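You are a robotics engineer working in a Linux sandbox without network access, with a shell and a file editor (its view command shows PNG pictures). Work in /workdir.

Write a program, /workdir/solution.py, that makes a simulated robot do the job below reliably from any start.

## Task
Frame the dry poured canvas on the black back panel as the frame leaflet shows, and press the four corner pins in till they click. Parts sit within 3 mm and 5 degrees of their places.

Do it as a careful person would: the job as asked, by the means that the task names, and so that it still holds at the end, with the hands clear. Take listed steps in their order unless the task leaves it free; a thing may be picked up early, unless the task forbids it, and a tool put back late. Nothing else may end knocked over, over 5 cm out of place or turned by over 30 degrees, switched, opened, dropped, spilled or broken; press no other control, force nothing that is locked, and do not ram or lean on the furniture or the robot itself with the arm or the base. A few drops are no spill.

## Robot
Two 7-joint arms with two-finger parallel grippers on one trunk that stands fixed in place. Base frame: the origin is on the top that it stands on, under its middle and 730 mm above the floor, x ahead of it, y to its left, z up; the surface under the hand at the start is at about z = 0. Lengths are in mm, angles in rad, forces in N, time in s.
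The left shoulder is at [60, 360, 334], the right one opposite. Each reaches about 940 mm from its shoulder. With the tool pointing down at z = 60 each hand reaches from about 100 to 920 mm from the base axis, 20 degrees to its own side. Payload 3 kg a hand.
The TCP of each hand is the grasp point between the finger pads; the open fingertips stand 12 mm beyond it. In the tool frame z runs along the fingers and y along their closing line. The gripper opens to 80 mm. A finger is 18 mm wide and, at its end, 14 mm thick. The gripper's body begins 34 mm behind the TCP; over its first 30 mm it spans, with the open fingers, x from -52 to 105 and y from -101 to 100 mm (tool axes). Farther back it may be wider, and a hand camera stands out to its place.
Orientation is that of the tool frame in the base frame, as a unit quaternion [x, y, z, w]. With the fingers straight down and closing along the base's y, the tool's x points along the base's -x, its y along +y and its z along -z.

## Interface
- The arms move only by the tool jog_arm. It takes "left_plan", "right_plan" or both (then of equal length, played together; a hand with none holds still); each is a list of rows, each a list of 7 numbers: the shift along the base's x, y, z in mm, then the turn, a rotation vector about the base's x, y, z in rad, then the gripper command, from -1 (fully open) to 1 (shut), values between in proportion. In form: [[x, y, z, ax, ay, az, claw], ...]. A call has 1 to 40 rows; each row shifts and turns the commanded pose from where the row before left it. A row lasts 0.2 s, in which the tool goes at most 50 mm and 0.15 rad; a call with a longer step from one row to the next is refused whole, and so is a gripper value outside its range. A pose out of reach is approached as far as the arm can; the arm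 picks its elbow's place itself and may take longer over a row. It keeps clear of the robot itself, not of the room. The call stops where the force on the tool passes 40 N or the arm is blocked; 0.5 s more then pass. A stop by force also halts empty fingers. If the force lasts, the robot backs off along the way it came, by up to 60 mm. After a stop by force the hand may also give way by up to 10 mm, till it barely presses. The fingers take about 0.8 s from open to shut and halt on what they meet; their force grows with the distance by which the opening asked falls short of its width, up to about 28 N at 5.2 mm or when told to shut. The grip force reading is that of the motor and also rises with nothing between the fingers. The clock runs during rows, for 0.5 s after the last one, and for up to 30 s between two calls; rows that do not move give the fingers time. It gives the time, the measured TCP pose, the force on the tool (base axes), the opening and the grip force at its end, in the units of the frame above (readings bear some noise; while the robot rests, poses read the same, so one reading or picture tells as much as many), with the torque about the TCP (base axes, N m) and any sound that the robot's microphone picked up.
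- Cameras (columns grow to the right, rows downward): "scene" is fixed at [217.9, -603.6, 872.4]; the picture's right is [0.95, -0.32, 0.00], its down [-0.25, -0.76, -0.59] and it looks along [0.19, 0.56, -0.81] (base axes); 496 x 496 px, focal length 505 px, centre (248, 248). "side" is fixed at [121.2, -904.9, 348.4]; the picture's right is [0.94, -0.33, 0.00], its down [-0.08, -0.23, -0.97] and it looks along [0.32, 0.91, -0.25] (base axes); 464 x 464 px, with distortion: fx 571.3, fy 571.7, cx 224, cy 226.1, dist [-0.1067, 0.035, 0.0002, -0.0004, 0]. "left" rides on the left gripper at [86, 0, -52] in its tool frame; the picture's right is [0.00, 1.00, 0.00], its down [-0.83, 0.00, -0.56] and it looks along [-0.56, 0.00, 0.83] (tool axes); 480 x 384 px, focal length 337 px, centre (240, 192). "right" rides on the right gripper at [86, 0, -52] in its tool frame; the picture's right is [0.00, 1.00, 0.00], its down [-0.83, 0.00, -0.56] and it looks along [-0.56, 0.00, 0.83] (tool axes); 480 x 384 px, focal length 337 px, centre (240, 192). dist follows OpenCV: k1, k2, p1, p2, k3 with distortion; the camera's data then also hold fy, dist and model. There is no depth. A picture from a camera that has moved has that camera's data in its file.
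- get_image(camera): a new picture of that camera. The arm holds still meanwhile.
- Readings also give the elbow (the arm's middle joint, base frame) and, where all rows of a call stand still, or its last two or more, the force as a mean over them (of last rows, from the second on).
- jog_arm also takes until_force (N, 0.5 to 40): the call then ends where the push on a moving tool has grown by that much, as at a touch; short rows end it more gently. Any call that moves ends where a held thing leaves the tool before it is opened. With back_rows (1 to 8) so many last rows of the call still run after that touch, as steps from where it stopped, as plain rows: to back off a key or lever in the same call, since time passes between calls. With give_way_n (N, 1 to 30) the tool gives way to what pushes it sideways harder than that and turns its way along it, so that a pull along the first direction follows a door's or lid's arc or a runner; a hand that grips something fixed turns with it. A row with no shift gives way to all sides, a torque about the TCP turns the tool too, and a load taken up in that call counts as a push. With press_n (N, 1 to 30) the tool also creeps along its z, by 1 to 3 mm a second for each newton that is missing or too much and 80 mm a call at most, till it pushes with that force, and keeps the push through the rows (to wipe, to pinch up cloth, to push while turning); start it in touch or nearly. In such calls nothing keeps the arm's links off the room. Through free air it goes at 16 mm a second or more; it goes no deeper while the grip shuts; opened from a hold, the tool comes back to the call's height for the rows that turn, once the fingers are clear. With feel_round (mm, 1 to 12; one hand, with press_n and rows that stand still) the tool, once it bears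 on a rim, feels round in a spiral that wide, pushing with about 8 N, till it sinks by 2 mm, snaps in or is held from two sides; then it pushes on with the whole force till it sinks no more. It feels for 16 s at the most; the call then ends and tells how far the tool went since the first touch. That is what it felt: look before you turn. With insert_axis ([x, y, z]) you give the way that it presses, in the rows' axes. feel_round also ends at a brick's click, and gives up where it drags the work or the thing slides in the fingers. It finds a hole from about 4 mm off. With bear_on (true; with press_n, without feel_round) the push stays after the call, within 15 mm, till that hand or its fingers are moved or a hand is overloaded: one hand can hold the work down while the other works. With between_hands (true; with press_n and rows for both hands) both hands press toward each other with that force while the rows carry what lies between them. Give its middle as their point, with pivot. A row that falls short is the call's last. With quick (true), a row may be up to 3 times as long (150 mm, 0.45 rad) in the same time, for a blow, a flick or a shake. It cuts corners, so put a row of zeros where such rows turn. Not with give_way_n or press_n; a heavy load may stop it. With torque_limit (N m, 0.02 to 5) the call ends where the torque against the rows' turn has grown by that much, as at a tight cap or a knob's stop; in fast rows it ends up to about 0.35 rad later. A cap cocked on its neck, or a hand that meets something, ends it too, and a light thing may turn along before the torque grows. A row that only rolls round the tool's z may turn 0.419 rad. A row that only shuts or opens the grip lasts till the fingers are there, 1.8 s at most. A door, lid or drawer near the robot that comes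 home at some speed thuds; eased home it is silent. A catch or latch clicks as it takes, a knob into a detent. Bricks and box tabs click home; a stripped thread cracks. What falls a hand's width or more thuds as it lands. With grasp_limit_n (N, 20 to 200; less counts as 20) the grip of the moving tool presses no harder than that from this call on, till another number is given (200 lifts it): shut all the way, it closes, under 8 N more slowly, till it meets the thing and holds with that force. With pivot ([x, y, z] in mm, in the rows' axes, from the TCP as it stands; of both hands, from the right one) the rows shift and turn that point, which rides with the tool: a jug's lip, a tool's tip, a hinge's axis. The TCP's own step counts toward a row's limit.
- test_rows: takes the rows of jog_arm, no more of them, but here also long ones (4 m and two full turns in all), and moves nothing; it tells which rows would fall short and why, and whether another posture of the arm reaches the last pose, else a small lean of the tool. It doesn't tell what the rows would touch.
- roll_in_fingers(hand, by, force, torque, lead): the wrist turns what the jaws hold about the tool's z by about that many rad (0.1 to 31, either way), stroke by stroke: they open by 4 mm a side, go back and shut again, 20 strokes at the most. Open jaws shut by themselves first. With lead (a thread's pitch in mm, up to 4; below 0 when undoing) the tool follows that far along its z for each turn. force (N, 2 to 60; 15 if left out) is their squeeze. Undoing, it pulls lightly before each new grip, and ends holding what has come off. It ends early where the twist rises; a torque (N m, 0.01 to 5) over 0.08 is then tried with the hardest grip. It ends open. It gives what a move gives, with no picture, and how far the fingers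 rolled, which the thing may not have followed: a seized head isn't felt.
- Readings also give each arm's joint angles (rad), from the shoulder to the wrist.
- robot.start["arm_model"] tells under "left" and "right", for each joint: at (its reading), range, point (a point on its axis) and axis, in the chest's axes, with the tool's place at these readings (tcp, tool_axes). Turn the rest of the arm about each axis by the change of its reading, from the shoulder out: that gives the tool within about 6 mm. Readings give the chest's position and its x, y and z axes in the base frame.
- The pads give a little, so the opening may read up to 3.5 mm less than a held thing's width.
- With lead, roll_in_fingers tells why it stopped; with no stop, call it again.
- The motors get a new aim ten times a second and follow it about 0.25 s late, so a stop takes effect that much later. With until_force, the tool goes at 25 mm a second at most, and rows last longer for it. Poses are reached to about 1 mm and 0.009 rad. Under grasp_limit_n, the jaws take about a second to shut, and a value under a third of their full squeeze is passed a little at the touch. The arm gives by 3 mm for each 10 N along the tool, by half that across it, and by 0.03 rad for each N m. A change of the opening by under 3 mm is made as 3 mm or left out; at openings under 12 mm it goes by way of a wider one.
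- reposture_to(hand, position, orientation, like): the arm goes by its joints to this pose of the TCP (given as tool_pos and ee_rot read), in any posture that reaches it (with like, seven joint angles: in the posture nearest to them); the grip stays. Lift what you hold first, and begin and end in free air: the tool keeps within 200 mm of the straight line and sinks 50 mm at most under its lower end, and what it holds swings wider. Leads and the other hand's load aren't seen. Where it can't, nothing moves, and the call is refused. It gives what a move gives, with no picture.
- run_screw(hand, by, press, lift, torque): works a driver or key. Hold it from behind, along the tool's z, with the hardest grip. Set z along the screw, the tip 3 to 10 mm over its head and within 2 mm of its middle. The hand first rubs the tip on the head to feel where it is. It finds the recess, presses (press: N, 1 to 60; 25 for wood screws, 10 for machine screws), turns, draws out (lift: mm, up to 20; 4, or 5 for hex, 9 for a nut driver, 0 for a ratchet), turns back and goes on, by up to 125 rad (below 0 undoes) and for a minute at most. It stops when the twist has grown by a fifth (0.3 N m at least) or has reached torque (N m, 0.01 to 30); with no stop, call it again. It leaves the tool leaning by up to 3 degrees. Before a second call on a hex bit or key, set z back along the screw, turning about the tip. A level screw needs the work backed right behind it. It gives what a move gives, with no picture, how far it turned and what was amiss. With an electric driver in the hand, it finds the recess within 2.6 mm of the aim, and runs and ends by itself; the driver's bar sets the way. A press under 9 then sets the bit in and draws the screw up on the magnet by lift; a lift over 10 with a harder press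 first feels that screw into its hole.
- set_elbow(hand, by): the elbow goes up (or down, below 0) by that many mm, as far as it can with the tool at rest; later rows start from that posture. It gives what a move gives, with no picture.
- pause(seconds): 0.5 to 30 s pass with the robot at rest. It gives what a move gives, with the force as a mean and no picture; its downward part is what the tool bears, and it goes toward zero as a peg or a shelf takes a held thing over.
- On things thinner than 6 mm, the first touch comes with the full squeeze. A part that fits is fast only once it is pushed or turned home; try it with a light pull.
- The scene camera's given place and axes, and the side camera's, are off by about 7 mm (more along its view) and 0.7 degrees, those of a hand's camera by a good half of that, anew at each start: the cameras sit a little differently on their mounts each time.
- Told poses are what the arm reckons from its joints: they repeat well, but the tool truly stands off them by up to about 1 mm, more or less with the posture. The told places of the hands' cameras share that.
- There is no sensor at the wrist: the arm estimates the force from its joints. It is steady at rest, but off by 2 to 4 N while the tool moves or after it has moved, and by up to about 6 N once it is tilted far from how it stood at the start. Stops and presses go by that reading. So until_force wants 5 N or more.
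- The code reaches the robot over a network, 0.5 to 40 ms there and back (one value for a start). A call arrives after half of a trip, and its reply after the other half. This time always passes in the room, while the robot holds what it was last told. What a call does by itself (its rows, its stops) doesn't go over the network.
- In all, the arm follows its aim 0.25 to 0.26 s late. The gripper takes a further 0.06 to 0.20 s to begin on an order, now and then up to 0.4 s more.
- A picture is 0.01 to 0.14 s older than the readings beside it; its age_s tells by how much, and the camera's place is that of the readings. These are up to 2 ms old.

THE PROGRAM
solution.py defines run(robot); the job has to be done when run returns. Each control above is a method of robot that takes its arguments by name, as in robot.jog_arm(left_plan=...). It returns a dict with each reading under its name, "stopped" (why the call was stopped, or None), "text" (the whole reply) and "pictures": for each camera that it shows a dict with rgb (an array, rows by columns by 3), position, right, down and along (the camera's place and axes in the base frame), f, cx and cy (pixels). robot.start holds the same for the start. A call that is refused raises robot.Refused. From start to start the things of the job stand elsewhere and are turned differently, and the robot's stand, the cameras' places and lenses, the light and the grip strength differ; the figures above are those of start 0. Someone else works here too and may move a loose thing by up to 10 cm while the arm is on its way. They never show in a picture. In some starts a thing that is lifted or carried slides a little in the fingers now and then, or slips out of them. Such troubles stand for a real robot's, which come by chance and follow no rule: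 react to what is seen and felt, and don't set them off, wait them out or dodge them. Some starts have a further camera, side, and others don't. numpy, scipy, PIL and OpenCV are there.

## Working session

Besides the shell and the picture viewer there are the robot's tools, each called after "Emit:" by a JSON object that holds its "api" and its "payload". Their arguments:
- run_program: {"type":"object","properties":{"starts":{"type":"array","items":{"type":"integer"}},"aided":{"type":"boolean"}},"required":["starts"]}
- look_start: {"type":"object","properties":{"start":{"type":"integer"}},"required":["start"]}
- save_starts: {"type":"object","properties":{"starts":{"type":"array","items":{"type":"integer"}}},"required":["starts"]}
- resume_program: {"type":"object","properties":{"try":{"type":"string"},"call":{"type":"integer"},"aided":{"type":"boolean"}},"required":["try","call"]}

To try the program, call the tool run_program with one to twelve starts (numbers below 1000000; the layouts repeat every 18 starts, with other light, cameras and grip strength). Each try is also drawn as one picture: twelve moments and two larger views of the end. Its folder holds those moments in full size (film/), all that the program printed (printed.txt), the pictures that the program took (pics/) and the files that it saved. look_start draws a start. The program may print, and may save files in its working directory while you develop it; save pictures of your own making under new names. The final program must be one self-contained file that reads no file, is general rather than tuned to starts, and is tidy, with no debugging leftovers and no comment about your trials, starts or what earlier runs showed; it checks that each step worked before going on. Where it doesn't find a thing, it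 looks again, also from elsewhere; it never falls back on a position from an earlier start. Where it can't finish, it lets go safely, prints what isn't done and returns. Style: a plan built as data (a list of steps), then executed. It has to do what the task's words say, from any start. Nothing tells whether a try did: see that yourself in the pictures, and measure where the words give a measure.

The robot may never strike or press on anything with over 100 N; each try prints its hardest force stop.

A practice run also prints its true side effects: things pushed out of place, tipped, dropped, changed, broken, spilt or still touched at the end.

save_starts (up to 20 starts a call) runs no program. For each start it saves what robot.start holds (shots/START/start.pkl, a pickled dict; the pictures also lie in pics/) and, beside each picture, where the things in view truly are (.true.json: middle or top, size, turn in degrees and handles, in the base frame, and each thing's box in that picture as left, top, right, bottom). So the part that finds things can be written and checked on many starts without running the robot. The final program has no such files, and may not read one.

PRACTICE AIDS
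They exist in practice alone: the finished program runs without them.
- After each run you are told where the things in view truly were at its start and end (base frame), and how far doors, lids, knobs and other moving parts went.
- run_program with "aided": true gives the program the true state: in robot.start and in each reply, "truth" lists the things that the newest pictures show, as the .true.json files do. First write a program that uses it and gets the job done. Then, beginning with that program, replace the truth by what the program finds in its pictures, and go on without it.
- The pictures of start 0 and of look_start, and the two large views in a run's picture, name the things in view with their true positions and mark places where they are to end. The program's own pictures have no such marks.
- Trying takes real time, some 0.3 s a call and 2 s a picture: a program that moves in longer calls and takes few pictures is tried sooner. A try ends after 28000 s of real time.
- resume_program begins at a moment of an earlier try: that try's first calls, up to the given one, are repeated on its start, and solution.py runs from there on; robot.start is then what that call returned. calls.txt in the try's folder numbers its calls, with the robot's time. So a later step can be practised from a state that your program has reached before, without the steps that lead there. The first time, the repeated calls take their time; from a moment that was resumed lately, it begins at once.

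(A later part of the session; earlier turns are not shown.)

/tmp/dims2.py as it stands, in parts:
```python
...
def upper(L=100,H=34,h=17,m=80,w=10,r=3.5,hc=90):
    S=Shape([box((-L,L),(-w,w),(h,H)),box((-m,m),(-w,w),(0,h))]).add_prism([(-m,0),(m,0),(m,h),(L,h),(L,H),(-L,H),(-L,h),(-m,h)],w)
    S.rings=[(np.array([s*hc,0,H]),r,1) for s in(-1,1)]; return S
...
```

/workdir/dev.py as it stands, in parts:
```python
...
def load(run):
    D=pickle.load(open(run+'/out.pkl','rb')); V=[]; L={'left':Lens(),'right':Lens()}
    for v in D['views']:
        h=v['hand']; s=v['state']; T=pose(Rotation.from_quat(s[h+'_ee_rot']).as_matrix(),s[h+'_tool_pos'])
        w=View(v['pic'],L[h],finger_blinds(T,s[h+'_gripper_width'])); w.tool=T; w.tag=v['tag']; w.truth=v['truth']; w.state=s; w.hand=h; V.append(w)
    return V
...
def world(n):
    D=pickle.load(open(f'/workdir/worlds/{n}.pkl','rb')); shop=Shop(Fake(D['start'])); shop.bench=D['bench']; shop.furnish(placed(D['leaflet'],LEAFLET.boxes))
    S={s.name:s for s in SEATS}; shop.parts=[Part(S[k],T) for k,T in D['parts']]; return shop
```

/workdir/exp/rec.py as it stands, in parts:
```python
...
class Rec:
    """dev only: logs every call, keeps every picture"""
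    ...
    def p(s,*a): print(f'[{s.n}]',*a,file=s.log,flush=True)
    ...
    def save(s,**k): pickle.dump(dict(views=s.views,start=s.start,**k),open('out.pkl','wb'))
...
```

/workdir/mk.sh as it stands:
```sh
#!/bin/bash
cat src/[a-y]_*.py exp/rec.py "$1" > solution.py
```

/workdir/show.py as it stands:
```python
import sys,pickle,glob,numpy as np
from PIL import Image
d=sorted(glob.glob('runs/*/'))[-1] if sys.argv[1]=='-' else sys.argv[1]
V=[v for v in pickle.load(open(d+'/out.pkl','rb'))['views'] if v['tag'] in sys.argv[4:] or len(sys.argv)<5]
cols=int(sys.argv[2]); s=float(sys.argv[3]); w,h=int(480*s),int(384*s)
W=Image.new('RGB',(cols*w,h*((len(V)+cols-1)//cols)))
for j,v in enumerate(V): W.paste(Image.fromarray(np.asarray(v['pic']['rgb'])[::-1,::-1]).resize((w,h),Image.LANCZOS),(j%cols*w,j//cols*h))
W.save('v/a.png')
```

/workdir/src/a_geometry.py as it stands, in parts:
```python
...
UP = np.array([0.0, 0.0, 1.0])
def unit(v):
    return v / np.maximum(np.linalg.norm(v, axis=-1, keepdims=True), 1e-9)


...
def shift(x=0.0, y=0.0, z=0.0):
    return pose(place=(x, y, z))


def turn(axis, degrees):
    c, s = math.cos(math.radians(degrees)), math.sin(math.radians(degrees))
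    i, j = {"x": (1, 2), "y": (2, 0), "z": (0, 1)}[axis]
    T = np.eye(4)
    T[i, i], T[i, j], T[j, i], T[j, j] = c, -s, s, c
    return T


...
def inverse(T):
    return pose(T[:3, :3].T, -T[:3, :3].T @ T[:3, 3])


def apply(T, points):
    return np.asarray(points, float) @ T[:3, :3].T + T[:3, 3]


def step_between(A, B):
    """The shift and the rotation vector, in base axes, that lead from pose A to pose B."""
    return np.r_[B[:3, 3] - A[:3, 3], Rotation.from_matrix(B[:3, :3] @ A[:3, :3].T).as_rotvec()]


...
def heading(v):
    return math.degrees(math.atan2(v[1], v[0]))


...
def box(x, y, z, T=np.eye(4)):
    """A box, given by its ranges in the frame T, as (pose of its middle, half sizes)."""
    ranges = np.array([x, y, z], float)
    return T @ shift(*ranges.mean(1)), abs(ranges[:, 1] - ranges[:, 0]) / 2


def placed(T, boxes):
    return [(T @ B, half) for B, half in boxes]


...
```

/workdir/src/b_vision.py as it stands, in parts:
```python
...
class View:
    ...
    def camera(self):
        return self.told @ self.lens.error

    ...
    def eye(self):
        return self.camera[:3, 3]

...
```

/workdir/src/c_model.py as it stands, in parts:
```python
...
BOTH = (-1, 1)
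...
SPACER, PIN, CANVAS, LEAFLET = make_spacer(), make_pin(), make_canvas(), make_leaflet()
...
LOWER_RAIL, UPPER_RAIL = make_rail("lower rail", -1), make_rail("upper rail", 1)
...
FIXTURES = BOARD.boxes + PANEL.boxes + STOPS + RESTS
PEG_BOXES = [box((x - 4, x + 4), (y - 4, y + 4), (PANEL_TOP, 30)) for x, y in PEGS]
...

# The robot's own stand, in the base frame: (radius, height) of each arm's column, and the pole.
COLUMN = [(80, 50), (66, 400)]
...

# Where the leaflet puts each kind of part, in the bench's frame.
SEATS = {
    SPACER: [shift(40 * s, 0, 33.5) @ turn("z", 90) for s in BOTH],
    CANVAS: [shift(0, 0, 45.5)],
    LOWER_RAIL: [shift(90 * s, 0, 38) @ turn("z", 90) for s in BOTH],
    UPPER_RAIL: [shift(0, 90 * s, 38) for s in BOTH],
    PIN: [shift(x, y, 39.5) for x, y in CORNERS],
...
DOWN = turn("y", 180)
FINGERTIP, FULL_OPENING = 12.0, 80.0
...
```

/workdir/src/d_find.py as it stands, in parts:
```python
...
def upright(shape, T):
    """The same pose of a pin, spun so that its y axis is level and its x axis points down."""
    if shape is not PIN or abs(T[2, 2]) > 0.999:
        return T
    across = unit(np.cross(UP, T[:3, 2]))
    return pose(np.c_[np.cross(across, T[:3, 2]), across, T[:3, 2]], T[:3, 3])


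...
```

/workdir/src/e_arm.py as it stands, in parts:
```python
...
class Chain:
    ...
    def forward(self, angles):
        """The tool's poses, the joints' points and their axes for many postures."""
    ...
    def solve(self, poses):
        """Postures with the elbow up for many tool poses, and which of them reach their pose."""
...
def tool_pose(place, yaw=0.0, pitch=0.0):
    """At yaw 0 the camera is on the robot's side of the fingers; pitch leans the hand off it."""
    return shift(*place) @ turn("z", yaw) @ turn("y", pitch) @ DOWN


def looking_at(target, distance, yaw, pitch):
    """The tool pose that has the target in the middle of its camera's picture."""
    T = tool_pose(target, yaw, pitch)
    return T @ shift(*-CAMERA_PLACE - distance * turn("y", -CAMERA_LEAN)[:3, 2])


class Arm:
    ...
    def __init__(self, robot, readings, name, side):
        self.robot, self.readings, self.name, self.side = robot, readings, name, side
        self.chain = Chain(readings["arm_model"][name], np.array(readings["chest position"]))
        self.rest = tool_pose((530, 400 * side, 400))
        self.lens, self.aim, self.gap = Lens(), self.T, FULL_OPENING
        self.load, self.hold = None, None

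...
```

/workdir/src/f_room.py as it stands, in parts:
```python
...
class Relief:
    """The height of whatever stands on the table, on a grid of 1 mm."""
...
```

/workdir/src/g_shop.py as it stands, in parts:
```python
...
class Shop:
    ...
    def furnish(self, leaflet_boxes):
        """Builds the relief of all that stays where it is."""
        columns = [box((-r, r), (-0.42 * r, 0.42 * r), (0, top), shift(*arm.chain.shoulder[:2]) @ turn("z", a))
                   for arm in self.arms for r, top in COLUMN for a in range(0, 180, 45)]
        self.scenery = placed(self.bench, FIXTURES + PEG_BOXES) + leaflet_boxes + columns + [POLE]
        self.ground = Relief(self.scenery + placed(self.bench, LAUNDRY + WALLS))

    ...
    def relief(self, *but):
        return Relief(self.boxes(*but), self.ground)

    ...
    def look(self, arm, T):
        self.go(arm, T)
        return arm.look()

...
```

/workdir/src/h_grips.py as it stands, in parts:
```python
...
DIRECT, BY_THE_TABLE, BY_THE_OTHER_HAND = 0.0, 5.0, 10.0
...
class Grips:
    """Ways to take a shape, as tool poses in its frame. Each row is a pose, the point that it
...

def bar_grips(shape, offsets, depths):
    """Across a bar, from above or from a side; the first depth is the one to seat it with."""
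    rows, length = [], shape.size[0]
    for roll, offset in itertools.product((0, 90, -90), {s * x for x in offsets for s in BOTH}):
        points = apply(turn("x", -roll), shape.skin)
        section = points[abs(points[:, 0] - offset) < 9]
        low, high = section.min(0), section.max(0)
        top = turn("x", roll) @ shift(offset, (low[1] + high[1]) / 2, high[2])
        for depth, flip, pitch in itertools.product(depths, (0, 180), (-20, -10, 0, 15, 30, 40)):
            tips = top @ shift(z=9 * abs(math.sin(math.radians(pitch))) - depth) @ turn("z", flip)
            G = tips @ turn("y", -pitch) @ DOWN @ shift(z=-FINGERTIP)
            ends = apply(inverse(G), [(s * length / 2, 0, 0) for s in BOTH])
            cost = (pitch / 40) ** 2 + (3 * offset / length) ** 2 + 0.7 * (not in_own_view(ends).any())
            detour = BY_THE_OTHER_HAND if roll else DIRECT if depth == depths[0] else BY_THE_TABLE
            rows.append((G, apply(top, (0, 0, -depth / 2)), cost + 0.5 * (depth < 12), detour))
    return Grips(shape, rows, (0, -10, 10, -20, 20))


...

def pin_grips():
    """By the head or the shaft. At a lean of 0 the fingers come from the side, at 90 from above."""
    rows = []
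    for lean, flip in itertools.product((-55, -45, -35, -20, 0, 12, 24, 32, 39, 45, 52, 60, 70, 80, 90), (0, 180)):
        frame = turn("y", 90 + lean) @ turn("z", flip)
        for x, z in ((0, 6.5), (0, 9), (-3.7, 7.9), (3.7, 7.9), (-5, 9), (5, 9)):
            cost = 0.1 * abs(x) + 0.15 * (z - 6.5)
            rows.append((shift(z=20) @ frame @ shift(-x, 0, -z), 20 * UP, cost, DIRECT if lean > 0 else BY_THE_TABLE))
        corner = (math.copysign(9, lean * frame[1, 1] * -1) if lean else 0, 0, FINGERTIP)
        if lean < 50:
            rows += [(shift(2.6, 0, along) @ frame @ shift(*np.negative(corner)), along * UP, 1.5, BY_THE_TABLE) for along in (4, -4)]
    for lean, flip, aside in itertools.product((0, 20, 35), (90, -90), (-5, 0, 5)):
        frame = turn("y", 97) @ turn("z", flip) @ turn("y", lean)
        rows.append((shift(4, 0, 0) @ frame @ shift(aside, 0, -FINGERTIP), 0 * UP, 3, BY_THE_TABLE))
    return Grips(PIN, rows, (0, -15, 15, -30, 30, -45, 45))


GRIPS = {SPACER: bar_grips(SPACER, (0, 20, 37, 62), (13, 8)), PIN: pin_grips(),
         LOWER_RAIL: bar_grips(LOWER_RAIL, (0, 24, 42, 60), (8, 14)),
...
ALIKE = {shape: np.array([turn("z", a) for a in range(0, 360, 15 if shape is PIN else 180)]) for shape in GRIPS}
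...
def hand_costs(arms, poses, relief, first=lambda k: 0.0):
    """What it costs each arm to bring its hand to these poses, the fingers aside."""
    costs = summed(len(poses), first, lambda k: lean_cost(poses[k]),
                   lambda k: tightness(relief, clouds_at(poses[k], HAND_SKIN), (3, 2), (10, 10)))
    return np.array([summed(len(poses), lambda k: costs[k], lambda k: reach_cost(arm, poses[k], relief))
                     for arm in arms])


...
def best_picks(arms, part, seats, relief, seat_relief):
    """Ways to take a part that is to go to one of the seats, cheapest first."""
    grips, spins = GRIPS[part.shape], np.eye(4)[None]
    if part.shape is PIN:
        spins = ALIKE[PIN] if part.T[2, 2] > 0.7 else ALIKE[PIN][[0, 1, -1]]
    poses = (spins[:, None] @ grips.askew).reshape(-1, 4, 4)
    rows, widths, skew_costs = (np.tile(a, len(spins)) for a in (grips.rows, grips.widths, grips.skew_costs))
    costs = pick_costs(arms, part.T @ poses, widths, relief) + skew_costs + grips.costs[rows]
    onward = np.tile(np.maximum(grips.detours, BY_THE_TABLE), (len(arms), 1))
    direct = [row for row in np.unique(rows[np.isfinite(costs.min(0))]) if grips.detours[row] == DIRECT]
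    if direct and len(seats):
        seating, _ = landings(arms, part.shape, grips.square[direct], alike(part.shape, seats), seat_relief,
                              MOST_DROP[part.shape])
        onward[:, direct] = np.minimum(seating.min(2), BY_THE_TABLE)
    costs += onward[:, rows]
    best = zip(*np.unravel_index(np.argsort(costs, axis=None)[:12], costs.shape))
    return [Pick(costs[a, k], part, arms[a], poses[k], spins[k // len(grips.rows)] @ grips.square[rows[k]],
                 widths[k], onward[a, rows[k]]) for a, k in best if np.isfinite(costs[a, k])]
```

Emit:
{"api": "run_program", "payload": {"starts": [182], "aided": true}}

```text
start 182: the program ran to its end; ended at 9 s after 2 calls; force stops 0; side effects: none; picture: runs/018_start182/film.png
truly, at the start (base frame, mm): canvas spacer middle [294.0, -271.0, 25.0], turned 1.0 degrees; canvas spacer middle [141.0, -98.0, 21.0], turned -112.0 degrees; dry poured canvas middle [363.0, -182.0, 51.0], turned -90.0 degrees; lower frame rail middle [261.0, 281.0, 29.0], turned 180.0 degrees; upper frame rail middle [303.0, 321.0, 29.0], turned 0.0 degrees; lower frame rail middle [303.0, 379.0, 29.0], turned 0.0 degrees; upper frame rail middle [366.0, 441.0, 29.0], turned 12.0 degrees; corner pin middle [444.0, 74.0, 18.0], turned 29.0 degrees; corner pin middle [456.0, 0.0, 13.0], turned 25.0 degrees; corner pin middle [445.0, 45.0, 16.0], turned 20.0 degrees; corner pin middle [151.0, -244.0, 13.0], turned -172.0 degrees; frame leaflet middle [597.0, 98.0, 133.0], turned -90.0 degrees; back panel middle [303.0, 98.0, 21.0], turned -90.0 degrees; framing board middle [303.0, 98.0, 28.0], turned -90.0 degrees
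truly, at the end (base frame, mm): canvas spacer middle [294.0, -271.0, 25.0], turned 1.0 degrees; canvas spacer middle [141.0, -98.0, 21.0], turned -112.0 degrees; dry poured canvas middle [363.0, -182.0, 51.0], turned -90.0 degrees; lower frame rail middle [261.0, 281.0, 29.0], turned 180.0 degrees; upper frame rail middle [303.0, 321.0, 29.0], turned 0.0 degrees; lower frame rail middle [303.0, 379.0, 29.0], turned 0.0 degrees; upper frame rail middle [366.0, 441.0, 29.0], turned 12.0 degrees; corner pin middle [444.0, 74.0, 18.0], turned 29.0 degrees; corner pin middle [456.0, 0.0, 13.0], turned 25.0 degrees; corner pin middle [445.0, 45.0, 16.0], turned 20.0 degrees; corner pin middle [151.0, -244.0, 13.0], turned -172.0 degrees; frame leaflet middle [597.0, 98.0, 133.0], turned -90.0 degrees
Traceback (most recent call last):
  File "solution.py", line 1337, in run
    shop.look(a,looking_at(tgt,d,yaw,pitch))
    ~~~~~~~~~^^^^^^^^^^^^^^^^^^^^^^^^^^^^^^^
  File "solution.py", line 1088, in look
    self.go(arm, T)
    ~~~~~~~^^^^^^^^
  File "solution.py", line 1076, in go
    self.travel(arm, goal)
    ~~~~~~~~~~~^^^^^^^^^^^
  File "solution.py", line 1079, in travel
    arm.move(*route(arm, goal, self.relief()), speed=30 if arm.load else 45)
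    ~~~~~~~~^^^^^^^^^^^^^^^^^^^^^^^^^^^^^^^^^^^^^^^^^^^^^^^^^^^^^^^^^^^^^^^^
  File "solution.py", line 874, in move
    return drive({self: poses}, speed, **options)
  File "solution.py", line 934, in drive
    raise Trouble(f"the {first.name} arm stopped short ({reply['stopped'] or 'out of reach'})")
<run_path>.Trouble: the right arm stopped short (out of reach)
```

```bash
cd /workdir; cat > exp/s3.py <<'EOF'
def run(robot):
    R=Rec(robot); shop=Shop(R)
    try:
        for a,tgt,d,yaw,pitch in [(0,(0,0,0),450,-140,-10),(0,(0,0,150),450,-150,-35),(0,(20,0,0),380,150,0),(1,(120,-330,0),450,130,-10),(1,(60,-360,120),450,130,-30)]:
            T=looking_at(tgt,d,yaw,pitch); print(T[:3,3],shop.arms[a].chain.solve(T[None])[1])
            try: shop.look(shop.arms[a],T)
            except Trouble as e: print(e); shop.arms[a].look()
    except Exception:
        print(traceback.format_exc())
    R.save()
EOF
./mk.sh exp/s3.py
```

```text
(no output)
```

Emit:
{"api": "run_program", "payload": {"starts": [182], "aided": true}}

```text
start 182: the program ran to its end; ended at 34 s after 14 calls; force stops 0; side effects: none; picture: runs/019_start182/film.png
truly, at the start (base frame, mm): canvas spacer middle [294.0, -271.0, 25.0], turned 1.0 degrees; canvas spacer middle [141.0, -98.0, 21.0], turned -112.0 degrees; dry poured canvas middle [363.0, -182.0, 51.0], turned -90.0 degrees; lower frame rail middle [261.0, 281.0, 29.0], turned 180.0 degrees; upper frame rail middle [303.0, 321.0, 29.0], turned 0.0 degrees; lower frame rail middle [303.0, 379.0, 29.0], turned 0.0 degrees; upper frame rail middle [366.0, 441.0, 29.0], turned 12.0 degrees; corner pin middle [444.0, 74.0, 18.0], turned 29.0 degrees; corner pin middle [456.0, 0.0, 13.0], turned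 25.0 degrees; corner pin middle [445.0, 45.0, 16.0], turned 20.0 degrees; corner pin middle [151.0, -244.0, 13.0], turned -172.0 degrees; frame leaflet middle [597.0, 98.0, 133.0], turned -90.0 degrees; back panel middle [303.0, 98.0, 21.0], turned -90.0 degrees; framing board middle [303.0, 98.0, 28.0], turned -90.0 degrees
truly, at the end (base frame, mm): canvas spacer middle [294.0, -271.0, 25.0], turned 1.0 degrees; canvas spacer middle [141.0, -98.0, 21.0], turned -112.0 degrees; dry poured canvas middle [363.0, -182.0, 51.0], turned -90.0 degrees; lower frame rail middle [261.0, 281.0, 29.0], turned 180.0 degrees; upper frame rail middle [303.0, 321.0, 29.0], turned 0.0 degrees; lower frame rail middle [303.0, 379.0, 29.0], turned 0.0 degrees; upper frame rail middle [366.0, 441.0, 29.0], turned 12.0 degrees; corner pin middle [444.0, 74.0, 18.0], turned 29.0 degrees; corner pin middle [456.0, 0.0, 13.0], turned 25.0 degrees; corner pin middle [445.0, 45.0, 16.0], turned 20.0 degrees; corner pin middle [151.0, -244.0, 13.0], turned -172.0 degrees; folded purple paint shirt middle [289.0, -407.0, 31.0], turned -89.0 degrees; folded teal paint shirt middle [288.0, -415.0, 10.0], turned -91.0 degrees; framing board middle [303.0, 98.0, 28.0], turned -90.0 degrees
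[168.5 141.4 286.3] [ True]
[277.5 160.2 316.5] [ True]
[130.5 -63.8 262.3] [ True]
[ 261.4 -498.5  286.3] [False]
the left arm stopped short (out of reach)
[ 255.8 -593.4  313.8] [False]
the left arm stopped short (out of reach)
```

```bash
cd /workdir; rm -f v/a.png; python3 show.py - 3 1; cut -c1-250 $(ls -d runs/*/ | tail -1)log.txt
```

```text
[1] jog look/go/park/travel  t=3 L11 p(530.1 400.6 400.5) F(1.3 0.7 -1.4) w79.9 q(-0.0 -0.3 -0.1 2.2 -0.0 1.2 -0.1) e(54 365 661) 
[2] jog look/go/travel  t=11 R37 p(167.7 142.0 286.5) F(1.1 0.4 1.1) w79.9 q(0.8 0.0 0.5 2.1 0.1 1.1 -2.6) e(86 -273 648) 
[3] rep look/go/travel/straighten  t=13 R0 p(168.2 141.6 286.4) F(1.1 0.6 0.9) w79.9 q(0.8 0.0 0.5 2.1 0.1 1.1 -2.6) e(86 -273 648) 
[4] picture 0 look/look right
[5] jog look/go/travel  t=15 R9 p(278.2 159.6 316.4) F(-0.2 -0.5 -2.0) w79.9 q(0.7 0.4 0.4 1.6 0.2 1.7 -2.5) e(187 -203 591) 
[6] rep look/go/travel/straighten  t=17 R0 p(277.7 160.1 316.4) F(1.2 -1.1 -1.7) w79.9 q(1.1 0.4 -0.0 1.5 0.3 1.7 -2.6) e(157 -186 593) 
[7] picture 1 look/look right
[8] jog look/go/travel  t=21 R15 p(130.3 -64.1 262.5) F(0.4 1.2 0.5) w79.9 q(1.1 -0.7 0.2 2.9 0.2 1.0 -1.4) e(-18 -488 624) 
[9] picture 2 look/look right
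[10] jog look/go/park/travel  t=27 R27 p(529.5 -400.9 400.0) F(-0.9 -0.4 0.5) w79.9 q(0.0 -0.3 -0.1 2.2 -0.0 1.2 -0.1) e(53 -368 660) 
[11] jog look/go/travel  t=33 L39 p(338.2 -238.9 318.5) F(0.7 0.9 -1.2) w79.9 q(0.7 0.5 0.5 1.5 -0.2 1.4 -1.6) e(189 189 581) 
[12] picture 3 look left
[13] jog look/go/travel  t=34 L18 p(338.7 -238.8 318.2) F(0.7 1.0 -1.1) w79.9 q(0.7 0.5 0.5 1.5 -0.2 1.4 -1.6) e(189 190 581) 
[14] picture 4 look left
```

View /workdir/v/a.png

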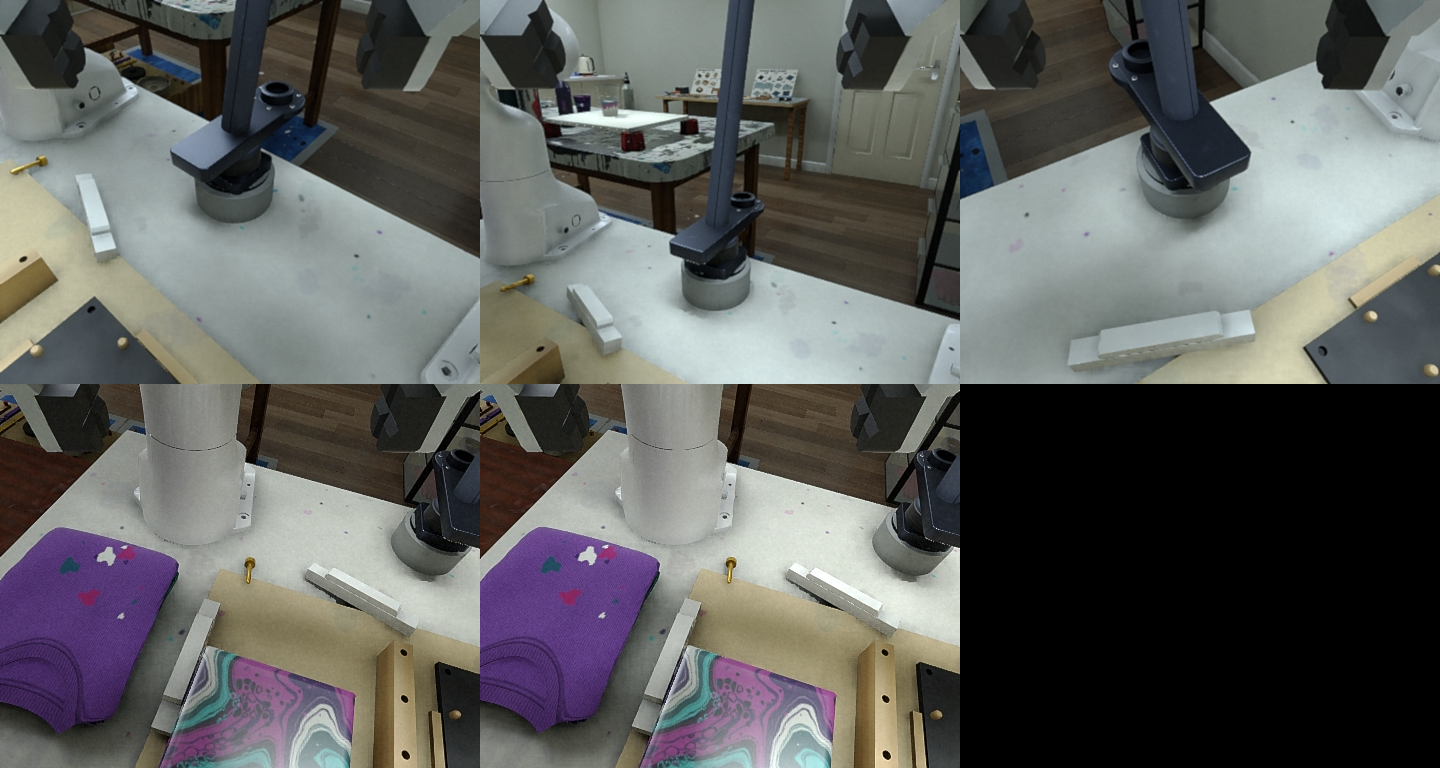

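```bash
cd /workdir; cat > /tmp/tri.py <<'EOF'
exec(open('/workdir/dev.py').read())
V=load('runs/019_start182')
def ray(i,u,v):
    w=V[i]; p=np.array([479-u,383-v]); d=w.camera[:3,:3]@np.r_[(p-w.centre)/w.f,1]; return w.eye,unit(d)
def tri(*obs):
    A=np.zeros((3,3)); b=np.zeros(3)
    for o in obs:
        e,d=ray(*o); M=np.eye(3)-np.outer(d,d); A+=M; b+=M@e
    return np.linalg.solve(A,b)
def onz(o,z): e,d=ray(*o); return e+d*(z-e[2])/d[2]
print('plate',tri((0,171,148),(2,243,178)),tri((0,205,171),(2,290,150)),'pole foot',tri((0,237,128),(2,221,112)),'ring',tri((0,280,90),(2,177,50)))
print('foot',onz((0,234,220),0),onz((2,225,217),0))
for o in [(1,232,150),(1,250,150),(1,250,10),(1,276,10)]:
    e,d=ray(*o); t=-(e[:2]@d[:2])/(d[:2]@d[:2]); print(e+t*d)
print('column',[onz((3,u,v),0)-[60,-360,0] for u,v in [(190,160),(160,155),(220,155),(248,143),(254,90)]])
for o in [(3,144,100),(3,236,100),(3,144,30),(3,239,30),(3,246,75),(3,139,75)]:
    e,d=ray(*o); c=np.array([60,-360.]); t=-((e[:2]-c)@d[:2])/(d[:2]@d[:2]); p=e+t*d; print(np.linalg.norm(p[:2]-c).round(),p[2].round())
shop=world(2); a=shop.left
for P in [(450,420,560),(450,420,620),(480,400,600),(400,400,600)]:
    q,r=a.chain.solve(tool_pose(P)[None]); print(P,r,q,a.chain.forward(q)[1][0,3:5])
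EOF
python3 /tmp/tri.py
```

```text
plate [ 74.  -28.7 106.8] [ 70.8  19.  104. ] pole foot [ -4.3  -5.8 100.4] ring [-91.6  -7.9 112.2]
foot [39.8 25.   0. ] [ 40.3 -30.6   0. ]
[  5.5  -9.1 207.4]
[ -5.8  10.9 207.3]
[ -5.2   9.7 365.9]
[-16.5  36.1 365.3]
column [array([54.5, 18.2,  0. ]), array([ 61.6, -25.1,   0. ]), array([28.6, 55.4,  0. ]), array([-12. ,  87.7,   0. ]), array([-146.5,   62.2,    0. ])]
65.0 67.0
61.0 72.0
54.0 162.0
55.0 170.0
70.0 114.0
67.0 106.0
(450, 420, 560) [ True] [[-0.2 -0.5 -0.   2.  -0.   1.7 -0.2]] [[ -8.5 349.5 653.3]
 [363.  406.6 767. ]]
(450, 420, 620) [ True] [[-0.2 -0.4 -0.   1.7 -0.   1.8 -0.2]] [[ 13.  352.8 657.3]
 [363.  406.6 827. ]]
(480, 400, 600) [ True] [[-0.1 -0.3 -0.   1.7 -0.   1.7 -0.1]] [[ 30.1 357.2 659.4]
 [392.4 391.7 807. ]]
(400, 400, 600) [ True] [[-0.1 -0.6 -0.   1.9 -0.   1.8 -0.1]] [[-42.3 348.1 644.1]
 [312.6 389.7 807. ]]
```

```bash
cd /workdir; python3 - <<'EOF'
p='src/c_model.py'; s=open(p).read()
a=s.index("# The robot's own stand"); b=s.index("# Where the leaflet puts")
s=s[:a]+'''# The robot's own stand: the mast in the base frame, and an arm's column from under its shoulder.
MAST = [box((-22, 22), (-22, 22), (0, 900)), box((-110, 76), (-32, 28), (0, 110)), box((-50, 50), (-50, 50), (0, 45))]
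COLUMN = [box((-63, 63), (-26, 26), (0, 400), turn("z", a)) for a in range(0, 180, 45)]
COLUMN += [box((-150, 0), (-95, 95), (0, 20)), box((-150, 0), (-68, 68), (0, 130))]

'''+s[b:]
open(p,'w').write(s)
p='src/g_shop.py'; s=open(p).read()
a=s.index("        columns = [box("); b=s.index("        self.ground = Relief(self.scenery")
s=s[:a]+'''        columns = [b for arm in self.arms for b in placed(shift(*arm.chain.shoulder[:2]), COLUMN)]
        self.scenery = placed(self.bench, FIXTURES + PEG_BOXES) + leaflet_boxes + columns + MAST
'''+s[b:]
open(p,'w').write(s)
p='src/e_arm.py'; s=open(p).read()
s=s.replace("tool_pose((530, 400 * side, 400))","tool_pose((480, 400 * side, 600))")
open(p,'w').write(s)
p='src/h_grips.py'; s=open(p).read()
a=s.index("def pin_grips"); b=s.index("GRIPS = {")
s=s[:a]+'''def tips_at(frame, lean, depth):
    """The tool pose that leans in a frame with z up, with the fingers' lowest corner so deep."""
    corner = np.array([-9 * np.sign(lean), 0, FINGERTIP])
    return frame @ shift(z=-depth) @ turn("y", -lean) @ DOWN @ shift(*-corner)


def pin_grips():
    """By the head, by the shaft or end to end. At a lean of 0 the fingers come from the pin's
    side, and at 90 from beyond its head."""
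    rows = []
    for lean, flip in itertools.product((-55, -45, -35, -20, 0, 12, 24, 32, 39, 45, 52, 60, 70, 80, 90), (0, 180)):
        frame = shift(z=20) @ turn("y", 90 + lean) @ turn("z", flip)
        for x, z in ((0, 6.5), (0, 9), (-3.7, 7.9), (3.7, 7.9), (-5, 9), (5, 9)):
            cost = 0.1 * abs(x) + 0.15 * (z - 6.5)
            rows.append((frame @ shift(-x, 0, -z), 20 * UP, cost, DIRECT if lean > 0 else BY_THE_TABLE))
    lying = turn("y", -83)
    for lean, flip, along in itertools.product((-15, 0, 15, 30, 45), (0, 180), (5, -3)):
        G = tips_at(shift(z=along) @ lying @ turn("z", flip), lean, 3.2 + along / 8)
        rows.append((G, along * UP, 1.5, BY_THE_TABLE))
    for lean, flip, aside in itertools.product((-10, 0, 10, 20), (90, -90), (-5, 0, 5)):
        G = tips_at(lying @ turn("z", flip) @ shift(aside + 9 * np.sign(-lean)), lean, 4.3)
        if abs(lean * (aside + 9 * np.sign(-lean))) < 100:
            rows.append((G, 0 * UP, 3, BY_THE_TABLE))
    return Grips(PIN, rows, (0, -15, 15, -30, 30, -45, 45))


'''+s[b:]
s=s.replace('''        spins = ALIKE[PIN] if part.T[2, 2] > 0.7 else ALIKE[PIN][[0, 1, -1]]''','''        spins = ALIKE[PIN] if part.T[2, 2] > 0.7 else np.array([turn("z", a) for a in (0, -10, 10)])''')
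s=s.replace("(3, 2), (10, 10)","(2, 1.5), (10, 10)")
open(p,'w').write(s)
EOF
python3 - <<'EOF'
exec(open('/workdir/dev.py').read())
for lean in(-20,0,20):
    G=tips_at(np.eye(4),lean,3); print(lean,apply(G,[(-9,0,12),(9,0,12),(86,0,-52),(0,0,-100)]).tolist())
print(turn('y',83)@turn('y',-83), upright(PIN,turn('y',83)))
EOF
```

```text
-20 [[16.914467174146353, 0.0, -9.156362579862034], [0.0, 0.0, -3.0], [-50.46704262767216, 0.0, 83.47587876637462], [46.76348963954806, 0.0, 99.16739223809073]]
0 [[9.0, 0.0, -2.9999999999999982], [-9.0, 0.0, -3.0000000000000018], [-86.0, 0.0, 60.99999999999999], [-1.3716044150450356e-14, 0.0, 109.0]]
20 [[0.0, 0.0, -3.0], [-16.914467174146353, 0.0, -9.156362579862037], [-111.16008814750411, 0.0, 24.648414114359603], [-46.763489639548084, 0.0, 99.16739223809073]]
[[ 1.  0. -0.  0.]
 [ 0.  1.  0.  0.]
 [-0.  0.  1.  0.]
 [ 0.  0.  0.  1.]] [[ 0.1  0.   1.   0. ]
 [ 0.   1.   0.   0. ]
 [-1.   0.   0.1  0. ]
 [ 0.   0.   0.   1. ]]
```

```bash
cd /workdir; python3 - <<'EOF'
p='src/h_grips.py'; s=open(p).read()
s=s.replace('''    return frame @ shift(z=-depth) @ turn("y", -lean) @ DOWN @ shift(*-corner)''','''    return frame @ shift(z=-depth) @ turn("y", lean) @ DOWN @ shift(*-corner)''')
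a=s.index("    for lean, flip, aside in"); b=s.index("    return Grips(PIN")
s=s[:a]+'''    for (lean, aside), flip, s in itertools.product(((0, 5), (10, 4), (10, 9), (20, 4)), (90, -90), BOTH):
        rows.append((tips_at(lying @ turn("z", flip) @ shift(s * aside), s * lean, 4.1), 0 * UP, 3, BY_THE_TABLE))
'''+s[b:]
s=s.replace('''            tips = top @ shift(z=9 * abs(math.sin(math.radians(pitch))) - depth) @ turn("z", flip)
            G = tips @ turn("y", -pitch) @ DOWN @ shift(z=-FINGERTIP)
''','''            G = tips_at(top @ turn("z", flip) @ shift(5 * np.sign(pitch)), pitch, depth)
''')
a=s.index("def tips_at"); b=s.index("def pin_grips"); t=s[a:b]; s=s[:a]+s[b:]
s=s.replace("def bar_grips",t+"def bar_grips")
open(p,'w').write(s)
EOF
cat > /tmp/p1.py <<'EOF'
import time; t0=time.time()
exec(open('/workdir/dev.py').read())
ORDER=[SPACER,CANVAS,LOWER_RAIL,UPPER_RAIL,PIN]
def desc(p,B):
    if not p: return 'NONE'
    p=p[0]; G=p.square; T=p.part.T@p.grip
    skew=math.degrees(np.linalg.norm(step_between(G,p.grip)[3:]))
    if p.part.shape is PIN: d='l%d%s'%(round(math.degrees(math.asin(-G[2,2]))),'' if G[2,0]<1e-6 else 'f')+('E' if abs(G[2,1])>.5 else 's' if apply(G,(0,0,8))[2]<12 else '')
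    else: d='o%d/p%d'%(apply(G,(0,0,12))[0],round(math.degrees(math.asin(G[0,2]))))
    return '%s%.1f(%s%s%s)'%(p.arm.name[0].upper(),p.cost,d,'/k%d'%round(skew) if skew>1 else '','' if p.detour<5 else ';T' if p.detour<10 else ';H')
for n in map(int,sys.argv[1:]):
    shop=world(n); B=shop.bench; t0=time.time(); out=[]
    final=Relief([b for s in ORDER[:4] for S in SEATS[s] for b in placed(B@S,s.boxes)],shop.ground)
    pins=[p for p in shop.parts if p.shape is PIN]; pl={p:[] for p in pins}
    for shape in ORDER:
        if shape in(SPACER,LOWER_RAIL,PIN):
            for p in pins: pl[p].append(desc(best_picks(shop.arms,p,[B@S for S in SEATS[PIN]],shop.relief(p),final),B))
        if shape is PIN: break
        mine=[p for p in shop.parts if p.shape is shape]
        if shape is not CANVAS:
            for p in mine:
                k=best_picks(shop.arms,p,[B@S for S in SEATS[shape]],shop.relief(p),shop.relief(p))
                if not k or k[0].cost>2.5: out.append(shape.name[0]+str(apply(inverse(B),p.place)[:2].astype(int))+':'+desc(k,B))
        for p,S in zip(mine,SEATS[shape]): p.T=B@S
    print('L%d'%n,*out,'%.0fs'%(time.time()-t0))
    for p in pins: print('   ',apply(inverse(B),p.place).astype(int),'h%d'%heading(p.T[:3,2]),*[d if i==0 or d!=pl[p][i-1] else '=' for i,d in enumerate(pl[p])],flush=True)
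EOF
export OMP_NUM_THREADS=1; timeout 550 python3 /tmp/p1.py 0 1 2 3 4 5 6 7 8 > /tmp/o1 & timeout 550 python3 /tmp/p1.py 9 10 11 12 13 14 15 16 17 >/tmp/o2; wait; cat /tmp/o1 /tmp/o2
```

```text
L0 u[141  56]:R3.6(o60/p0/k20) 20s
    [  61 -118   17] h-2 R8.7(l7fE;T) R9.3(l7fE;T) R9.6(l7fE;T)
    [122 -85  17] h-83 R8.0(l7fE;T) R8.0(l7E;T) R8.4(l7fE;T)
    [-153   40   12] h-152 R5.1(l-20f;T) = L5.4(l0;T)
    [ -50 -127   17] h26 R2.9(l45/k45) R5.5(l12f/k45) NONE
L1 s[ 58 385]:L10.0(o0/p0;H) 39s
    [-158   14   12] h-2 R0.3(l39f) R0.3(l32f) =
    [ 123 -137   18] h-51 R8.2(l12/k45;T) R4.1(l32/k45) =
    [-171 -374    5] h151 NONE = =
    [  16 -182   18] h7 NONE = =
L2 l[-42 182]:R2.7(o24/p0) 17s
    [143 -52  13] h-170 L1.4(l32f) L1.7(l24f) L2.2(l12f)
    [139 -23  18] h2 L6.5(l-38fs;T) = L7.2(l-38fs;T)
    [151 -98  14] h40 L6.6(l-35/k30;T) R7.2(l-38fs/k15;T) L8.2(l-20/k30;T)
    [-151 -341   13] h-169 L6.7(l-20/k15;T) = =
L3 u[139  28]:L4.1(o42/p0/k10) 17s
    [  20 -133   17] h30 R2.8(l39/k45) R8.9(l24/k45;T) R11.2(l7fE/k30;T)
    [  47 -180   18] h176 NONE = =
    [ 184 -118    5] h83 NONE = =
    [-140  -99   17] h161 L6.6(l-20f/k15;T) L6.4(l-35f/k15;T) L6.6(l-20f/k15;T)
L4 s[-158 -243]:L3.8(o58/p-15/k10) 24s
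    [-119 -127   17] h-87 L2.7(l12f/k30) = =
    [181 -31   6] h-71 NONE = =
    [  0 135  17] h118 L1.8(l12f/k15) = R1.3(l39)
    [   5 -122   20] h-141 R8.0(l-23fs/k45;T) R8.1(l-8fs/k45;T) R11.4(l7fE/k45;T)
L5 27s
    [-120 -162   17] h-28 L4.7(l12f/k30) L3.5(l12f/k30) =
    [-145   71   14] h30 R1.6(l12f) R2.3(l12f/k15) R1.4(l12f)
    [-167 -300    5] h65 L9.9(l52s/k45;T) L9.9(l37s/k15;T) =
    [124  34  21] h40 R5.9(l-20/k15;T) R6.4(l0/k30;T) =
L6 27s
    [ -67 -178   17] h179 L5.6(l32/k45) L4.4(l32/k45) =
    [-124 -162   17] h-126 L2.1(l24f/k30) = =
    [ 44 136  17] h-161 L5.3(l52/k45) L9.4(l7fE/k15;T) R4.6(l12f/k45)
    [ 109 -166   18] h84 R5.1(l12f/k45) R7.5(l0/k45;T) =
L7 u[  0 338]:R2.6(o-24/p0) 45s
    [ 151 -105   13] h-171 R0.6(l45) R0.2(l45) R0.6(l39)
    [-147  -38   13] h49 R1.1(l52) R1.3(l39) L1.5(l12f/k15)
    [-122 -135   18] h35 L2.7(l12f/k45) L3.3(l12f/k30) L4.9(l12f/k45)
    [-155 -275   12] h-140 L6.4(l-20/k15;T) L6.1(l-20;T) =
L8 s[-178 -264]:L10.6(o20/p0;H) 23s
    [-198 -171    5] h136 R3.4(l32f/k45) = =
    [-119  -18   17] h91 L8.0(l7E;T) = L8.9(l7fE;T)
    [-158  -74   11] h133 L5.6(l-20f;T) R5.9(l0/k15;T) R6.6(l0/k30;T)
    [-148  128   14] h-130 L4.9(l32/k30) = =
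L9 50s
    [-132   99   16] h19 L1.8(l45) L3.0(l12f/k30) R3.9(l24f/k30)
    [  21 -385   12] h56 L4.4(l24f/k15) R0.3(l39) =
    [-137 -354   16] h-20 L1.0(l24f) = =
    [ 119 -145   17] h-166 L3.4(l12f/k15) L2.4(l12f) =
L10 u[  0 339]:L2.5(o38/p-20) 29s
    [ -12 -134   17] h-170 R9.9(l7E/k15;T) = NONE
    [-120 -373   16] h113 L2.2(l32f/k15) L1.6(l39f/k15) =
    [141  57  18] h-31 L6.5(l-38fs;T) L7.2(l-38fs;T) L7.4(l-38fs;T)
    [158  77   7] h69 NONE = =
L11 22s
    [  74 -157   38] h-160 NONE = =
    [-162 -240    5] h-74 L10.2(l7E;T) L9.6(l7E;T) =
    [142  11  16] h13 L5.7(l-35;T) L6.5(l-38fs;T) L8.6(l-38fs/k30;T)
    [ -72 -118   18] h-46 L7.8(l0/k45;T) = L8.0(l0/k45;T)
L12 s[ 172 -284]:R14.2(o23/p10/k10;H) u[-62 349]:L2.7(o38/p-20) 31s
    [158 -60  12] h-152 L0.3(l39) L0.7(l32f) =
    [  -9 -131   18] h23 NONE = =
    [  43 -126   17] h179 NONE = =
    [ -76 -377   17] h-99 L8.1(l-23fs;T) L7.6(l-23fs/k15;T) =
L13 u[-35 377]:NONE 21s
    [  94 -121   17] h-151 R3.9(l12f/k45) R4.3(l12f/k45) R8.5(l0f/k45;T)
    [-87 129  17] h179 R1.9(l12f) = R1.4(l52)
    [-151   76   13] h-148 R5.7(l-20;T) = L6.1(l0/k15;T)
    [157  15   5] h69 L8.9(l-20f/k45;T) NONE =
L14 36s
    [ -64 -126   19] h123 R2.5(l39/k30) L3.1(l12f/k30) L3.8(l12f/k30)
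    [ -22 -123   17] h-163 NONE = =
    [150  34  12] h-148 L0.2(l45) L0.3(l32f) L0.7(l32f)
    [143 -12  16] h-27 L6.1(l-35/k15;T) L6.7(l-45f/k30;T) L7.5(l-20/k30;T)
L15 31s
    [-130 -119   17] h-98 L1.8(l24f) = =
    [-183 -268    5] h-108 L10.2(l-8s/k15;T) L9.8(l-8s/k15;T) =
    [ -80 -385   12] h132 L3.4(l52f) L2.4(l52f) =
    [135 -35  18] h85 R8.4(l7E;T) R9.6(l7fE;T) =
L16 67s
    [-123   73   18] h-152 L0.9(l39) = =
    [ 143 -177   16] h-96 R7.5(l0f/k45;T) L2.3(l12f/k30) =
    [155 -35  13] h155 L0.2(l52) L0.3(l32f) L0.4(l24f)
    [ -65 -384   11] h143 NONE L1.4(l52f) =
L17 s[-115 -279]:L4.7(o59/p-30) 27s
    [  -5 -137   18] h163 L10.5(l7fE/k15;T) = =
    [-141    4   15] h-2 R0.8(l39) L1.3(l12f) L1.4(l12f)
    [-107 -133   17] h-77 L3.8(l12f/k45) = =
    [-127  -54   17] h143 L1.7(l32) = =
```

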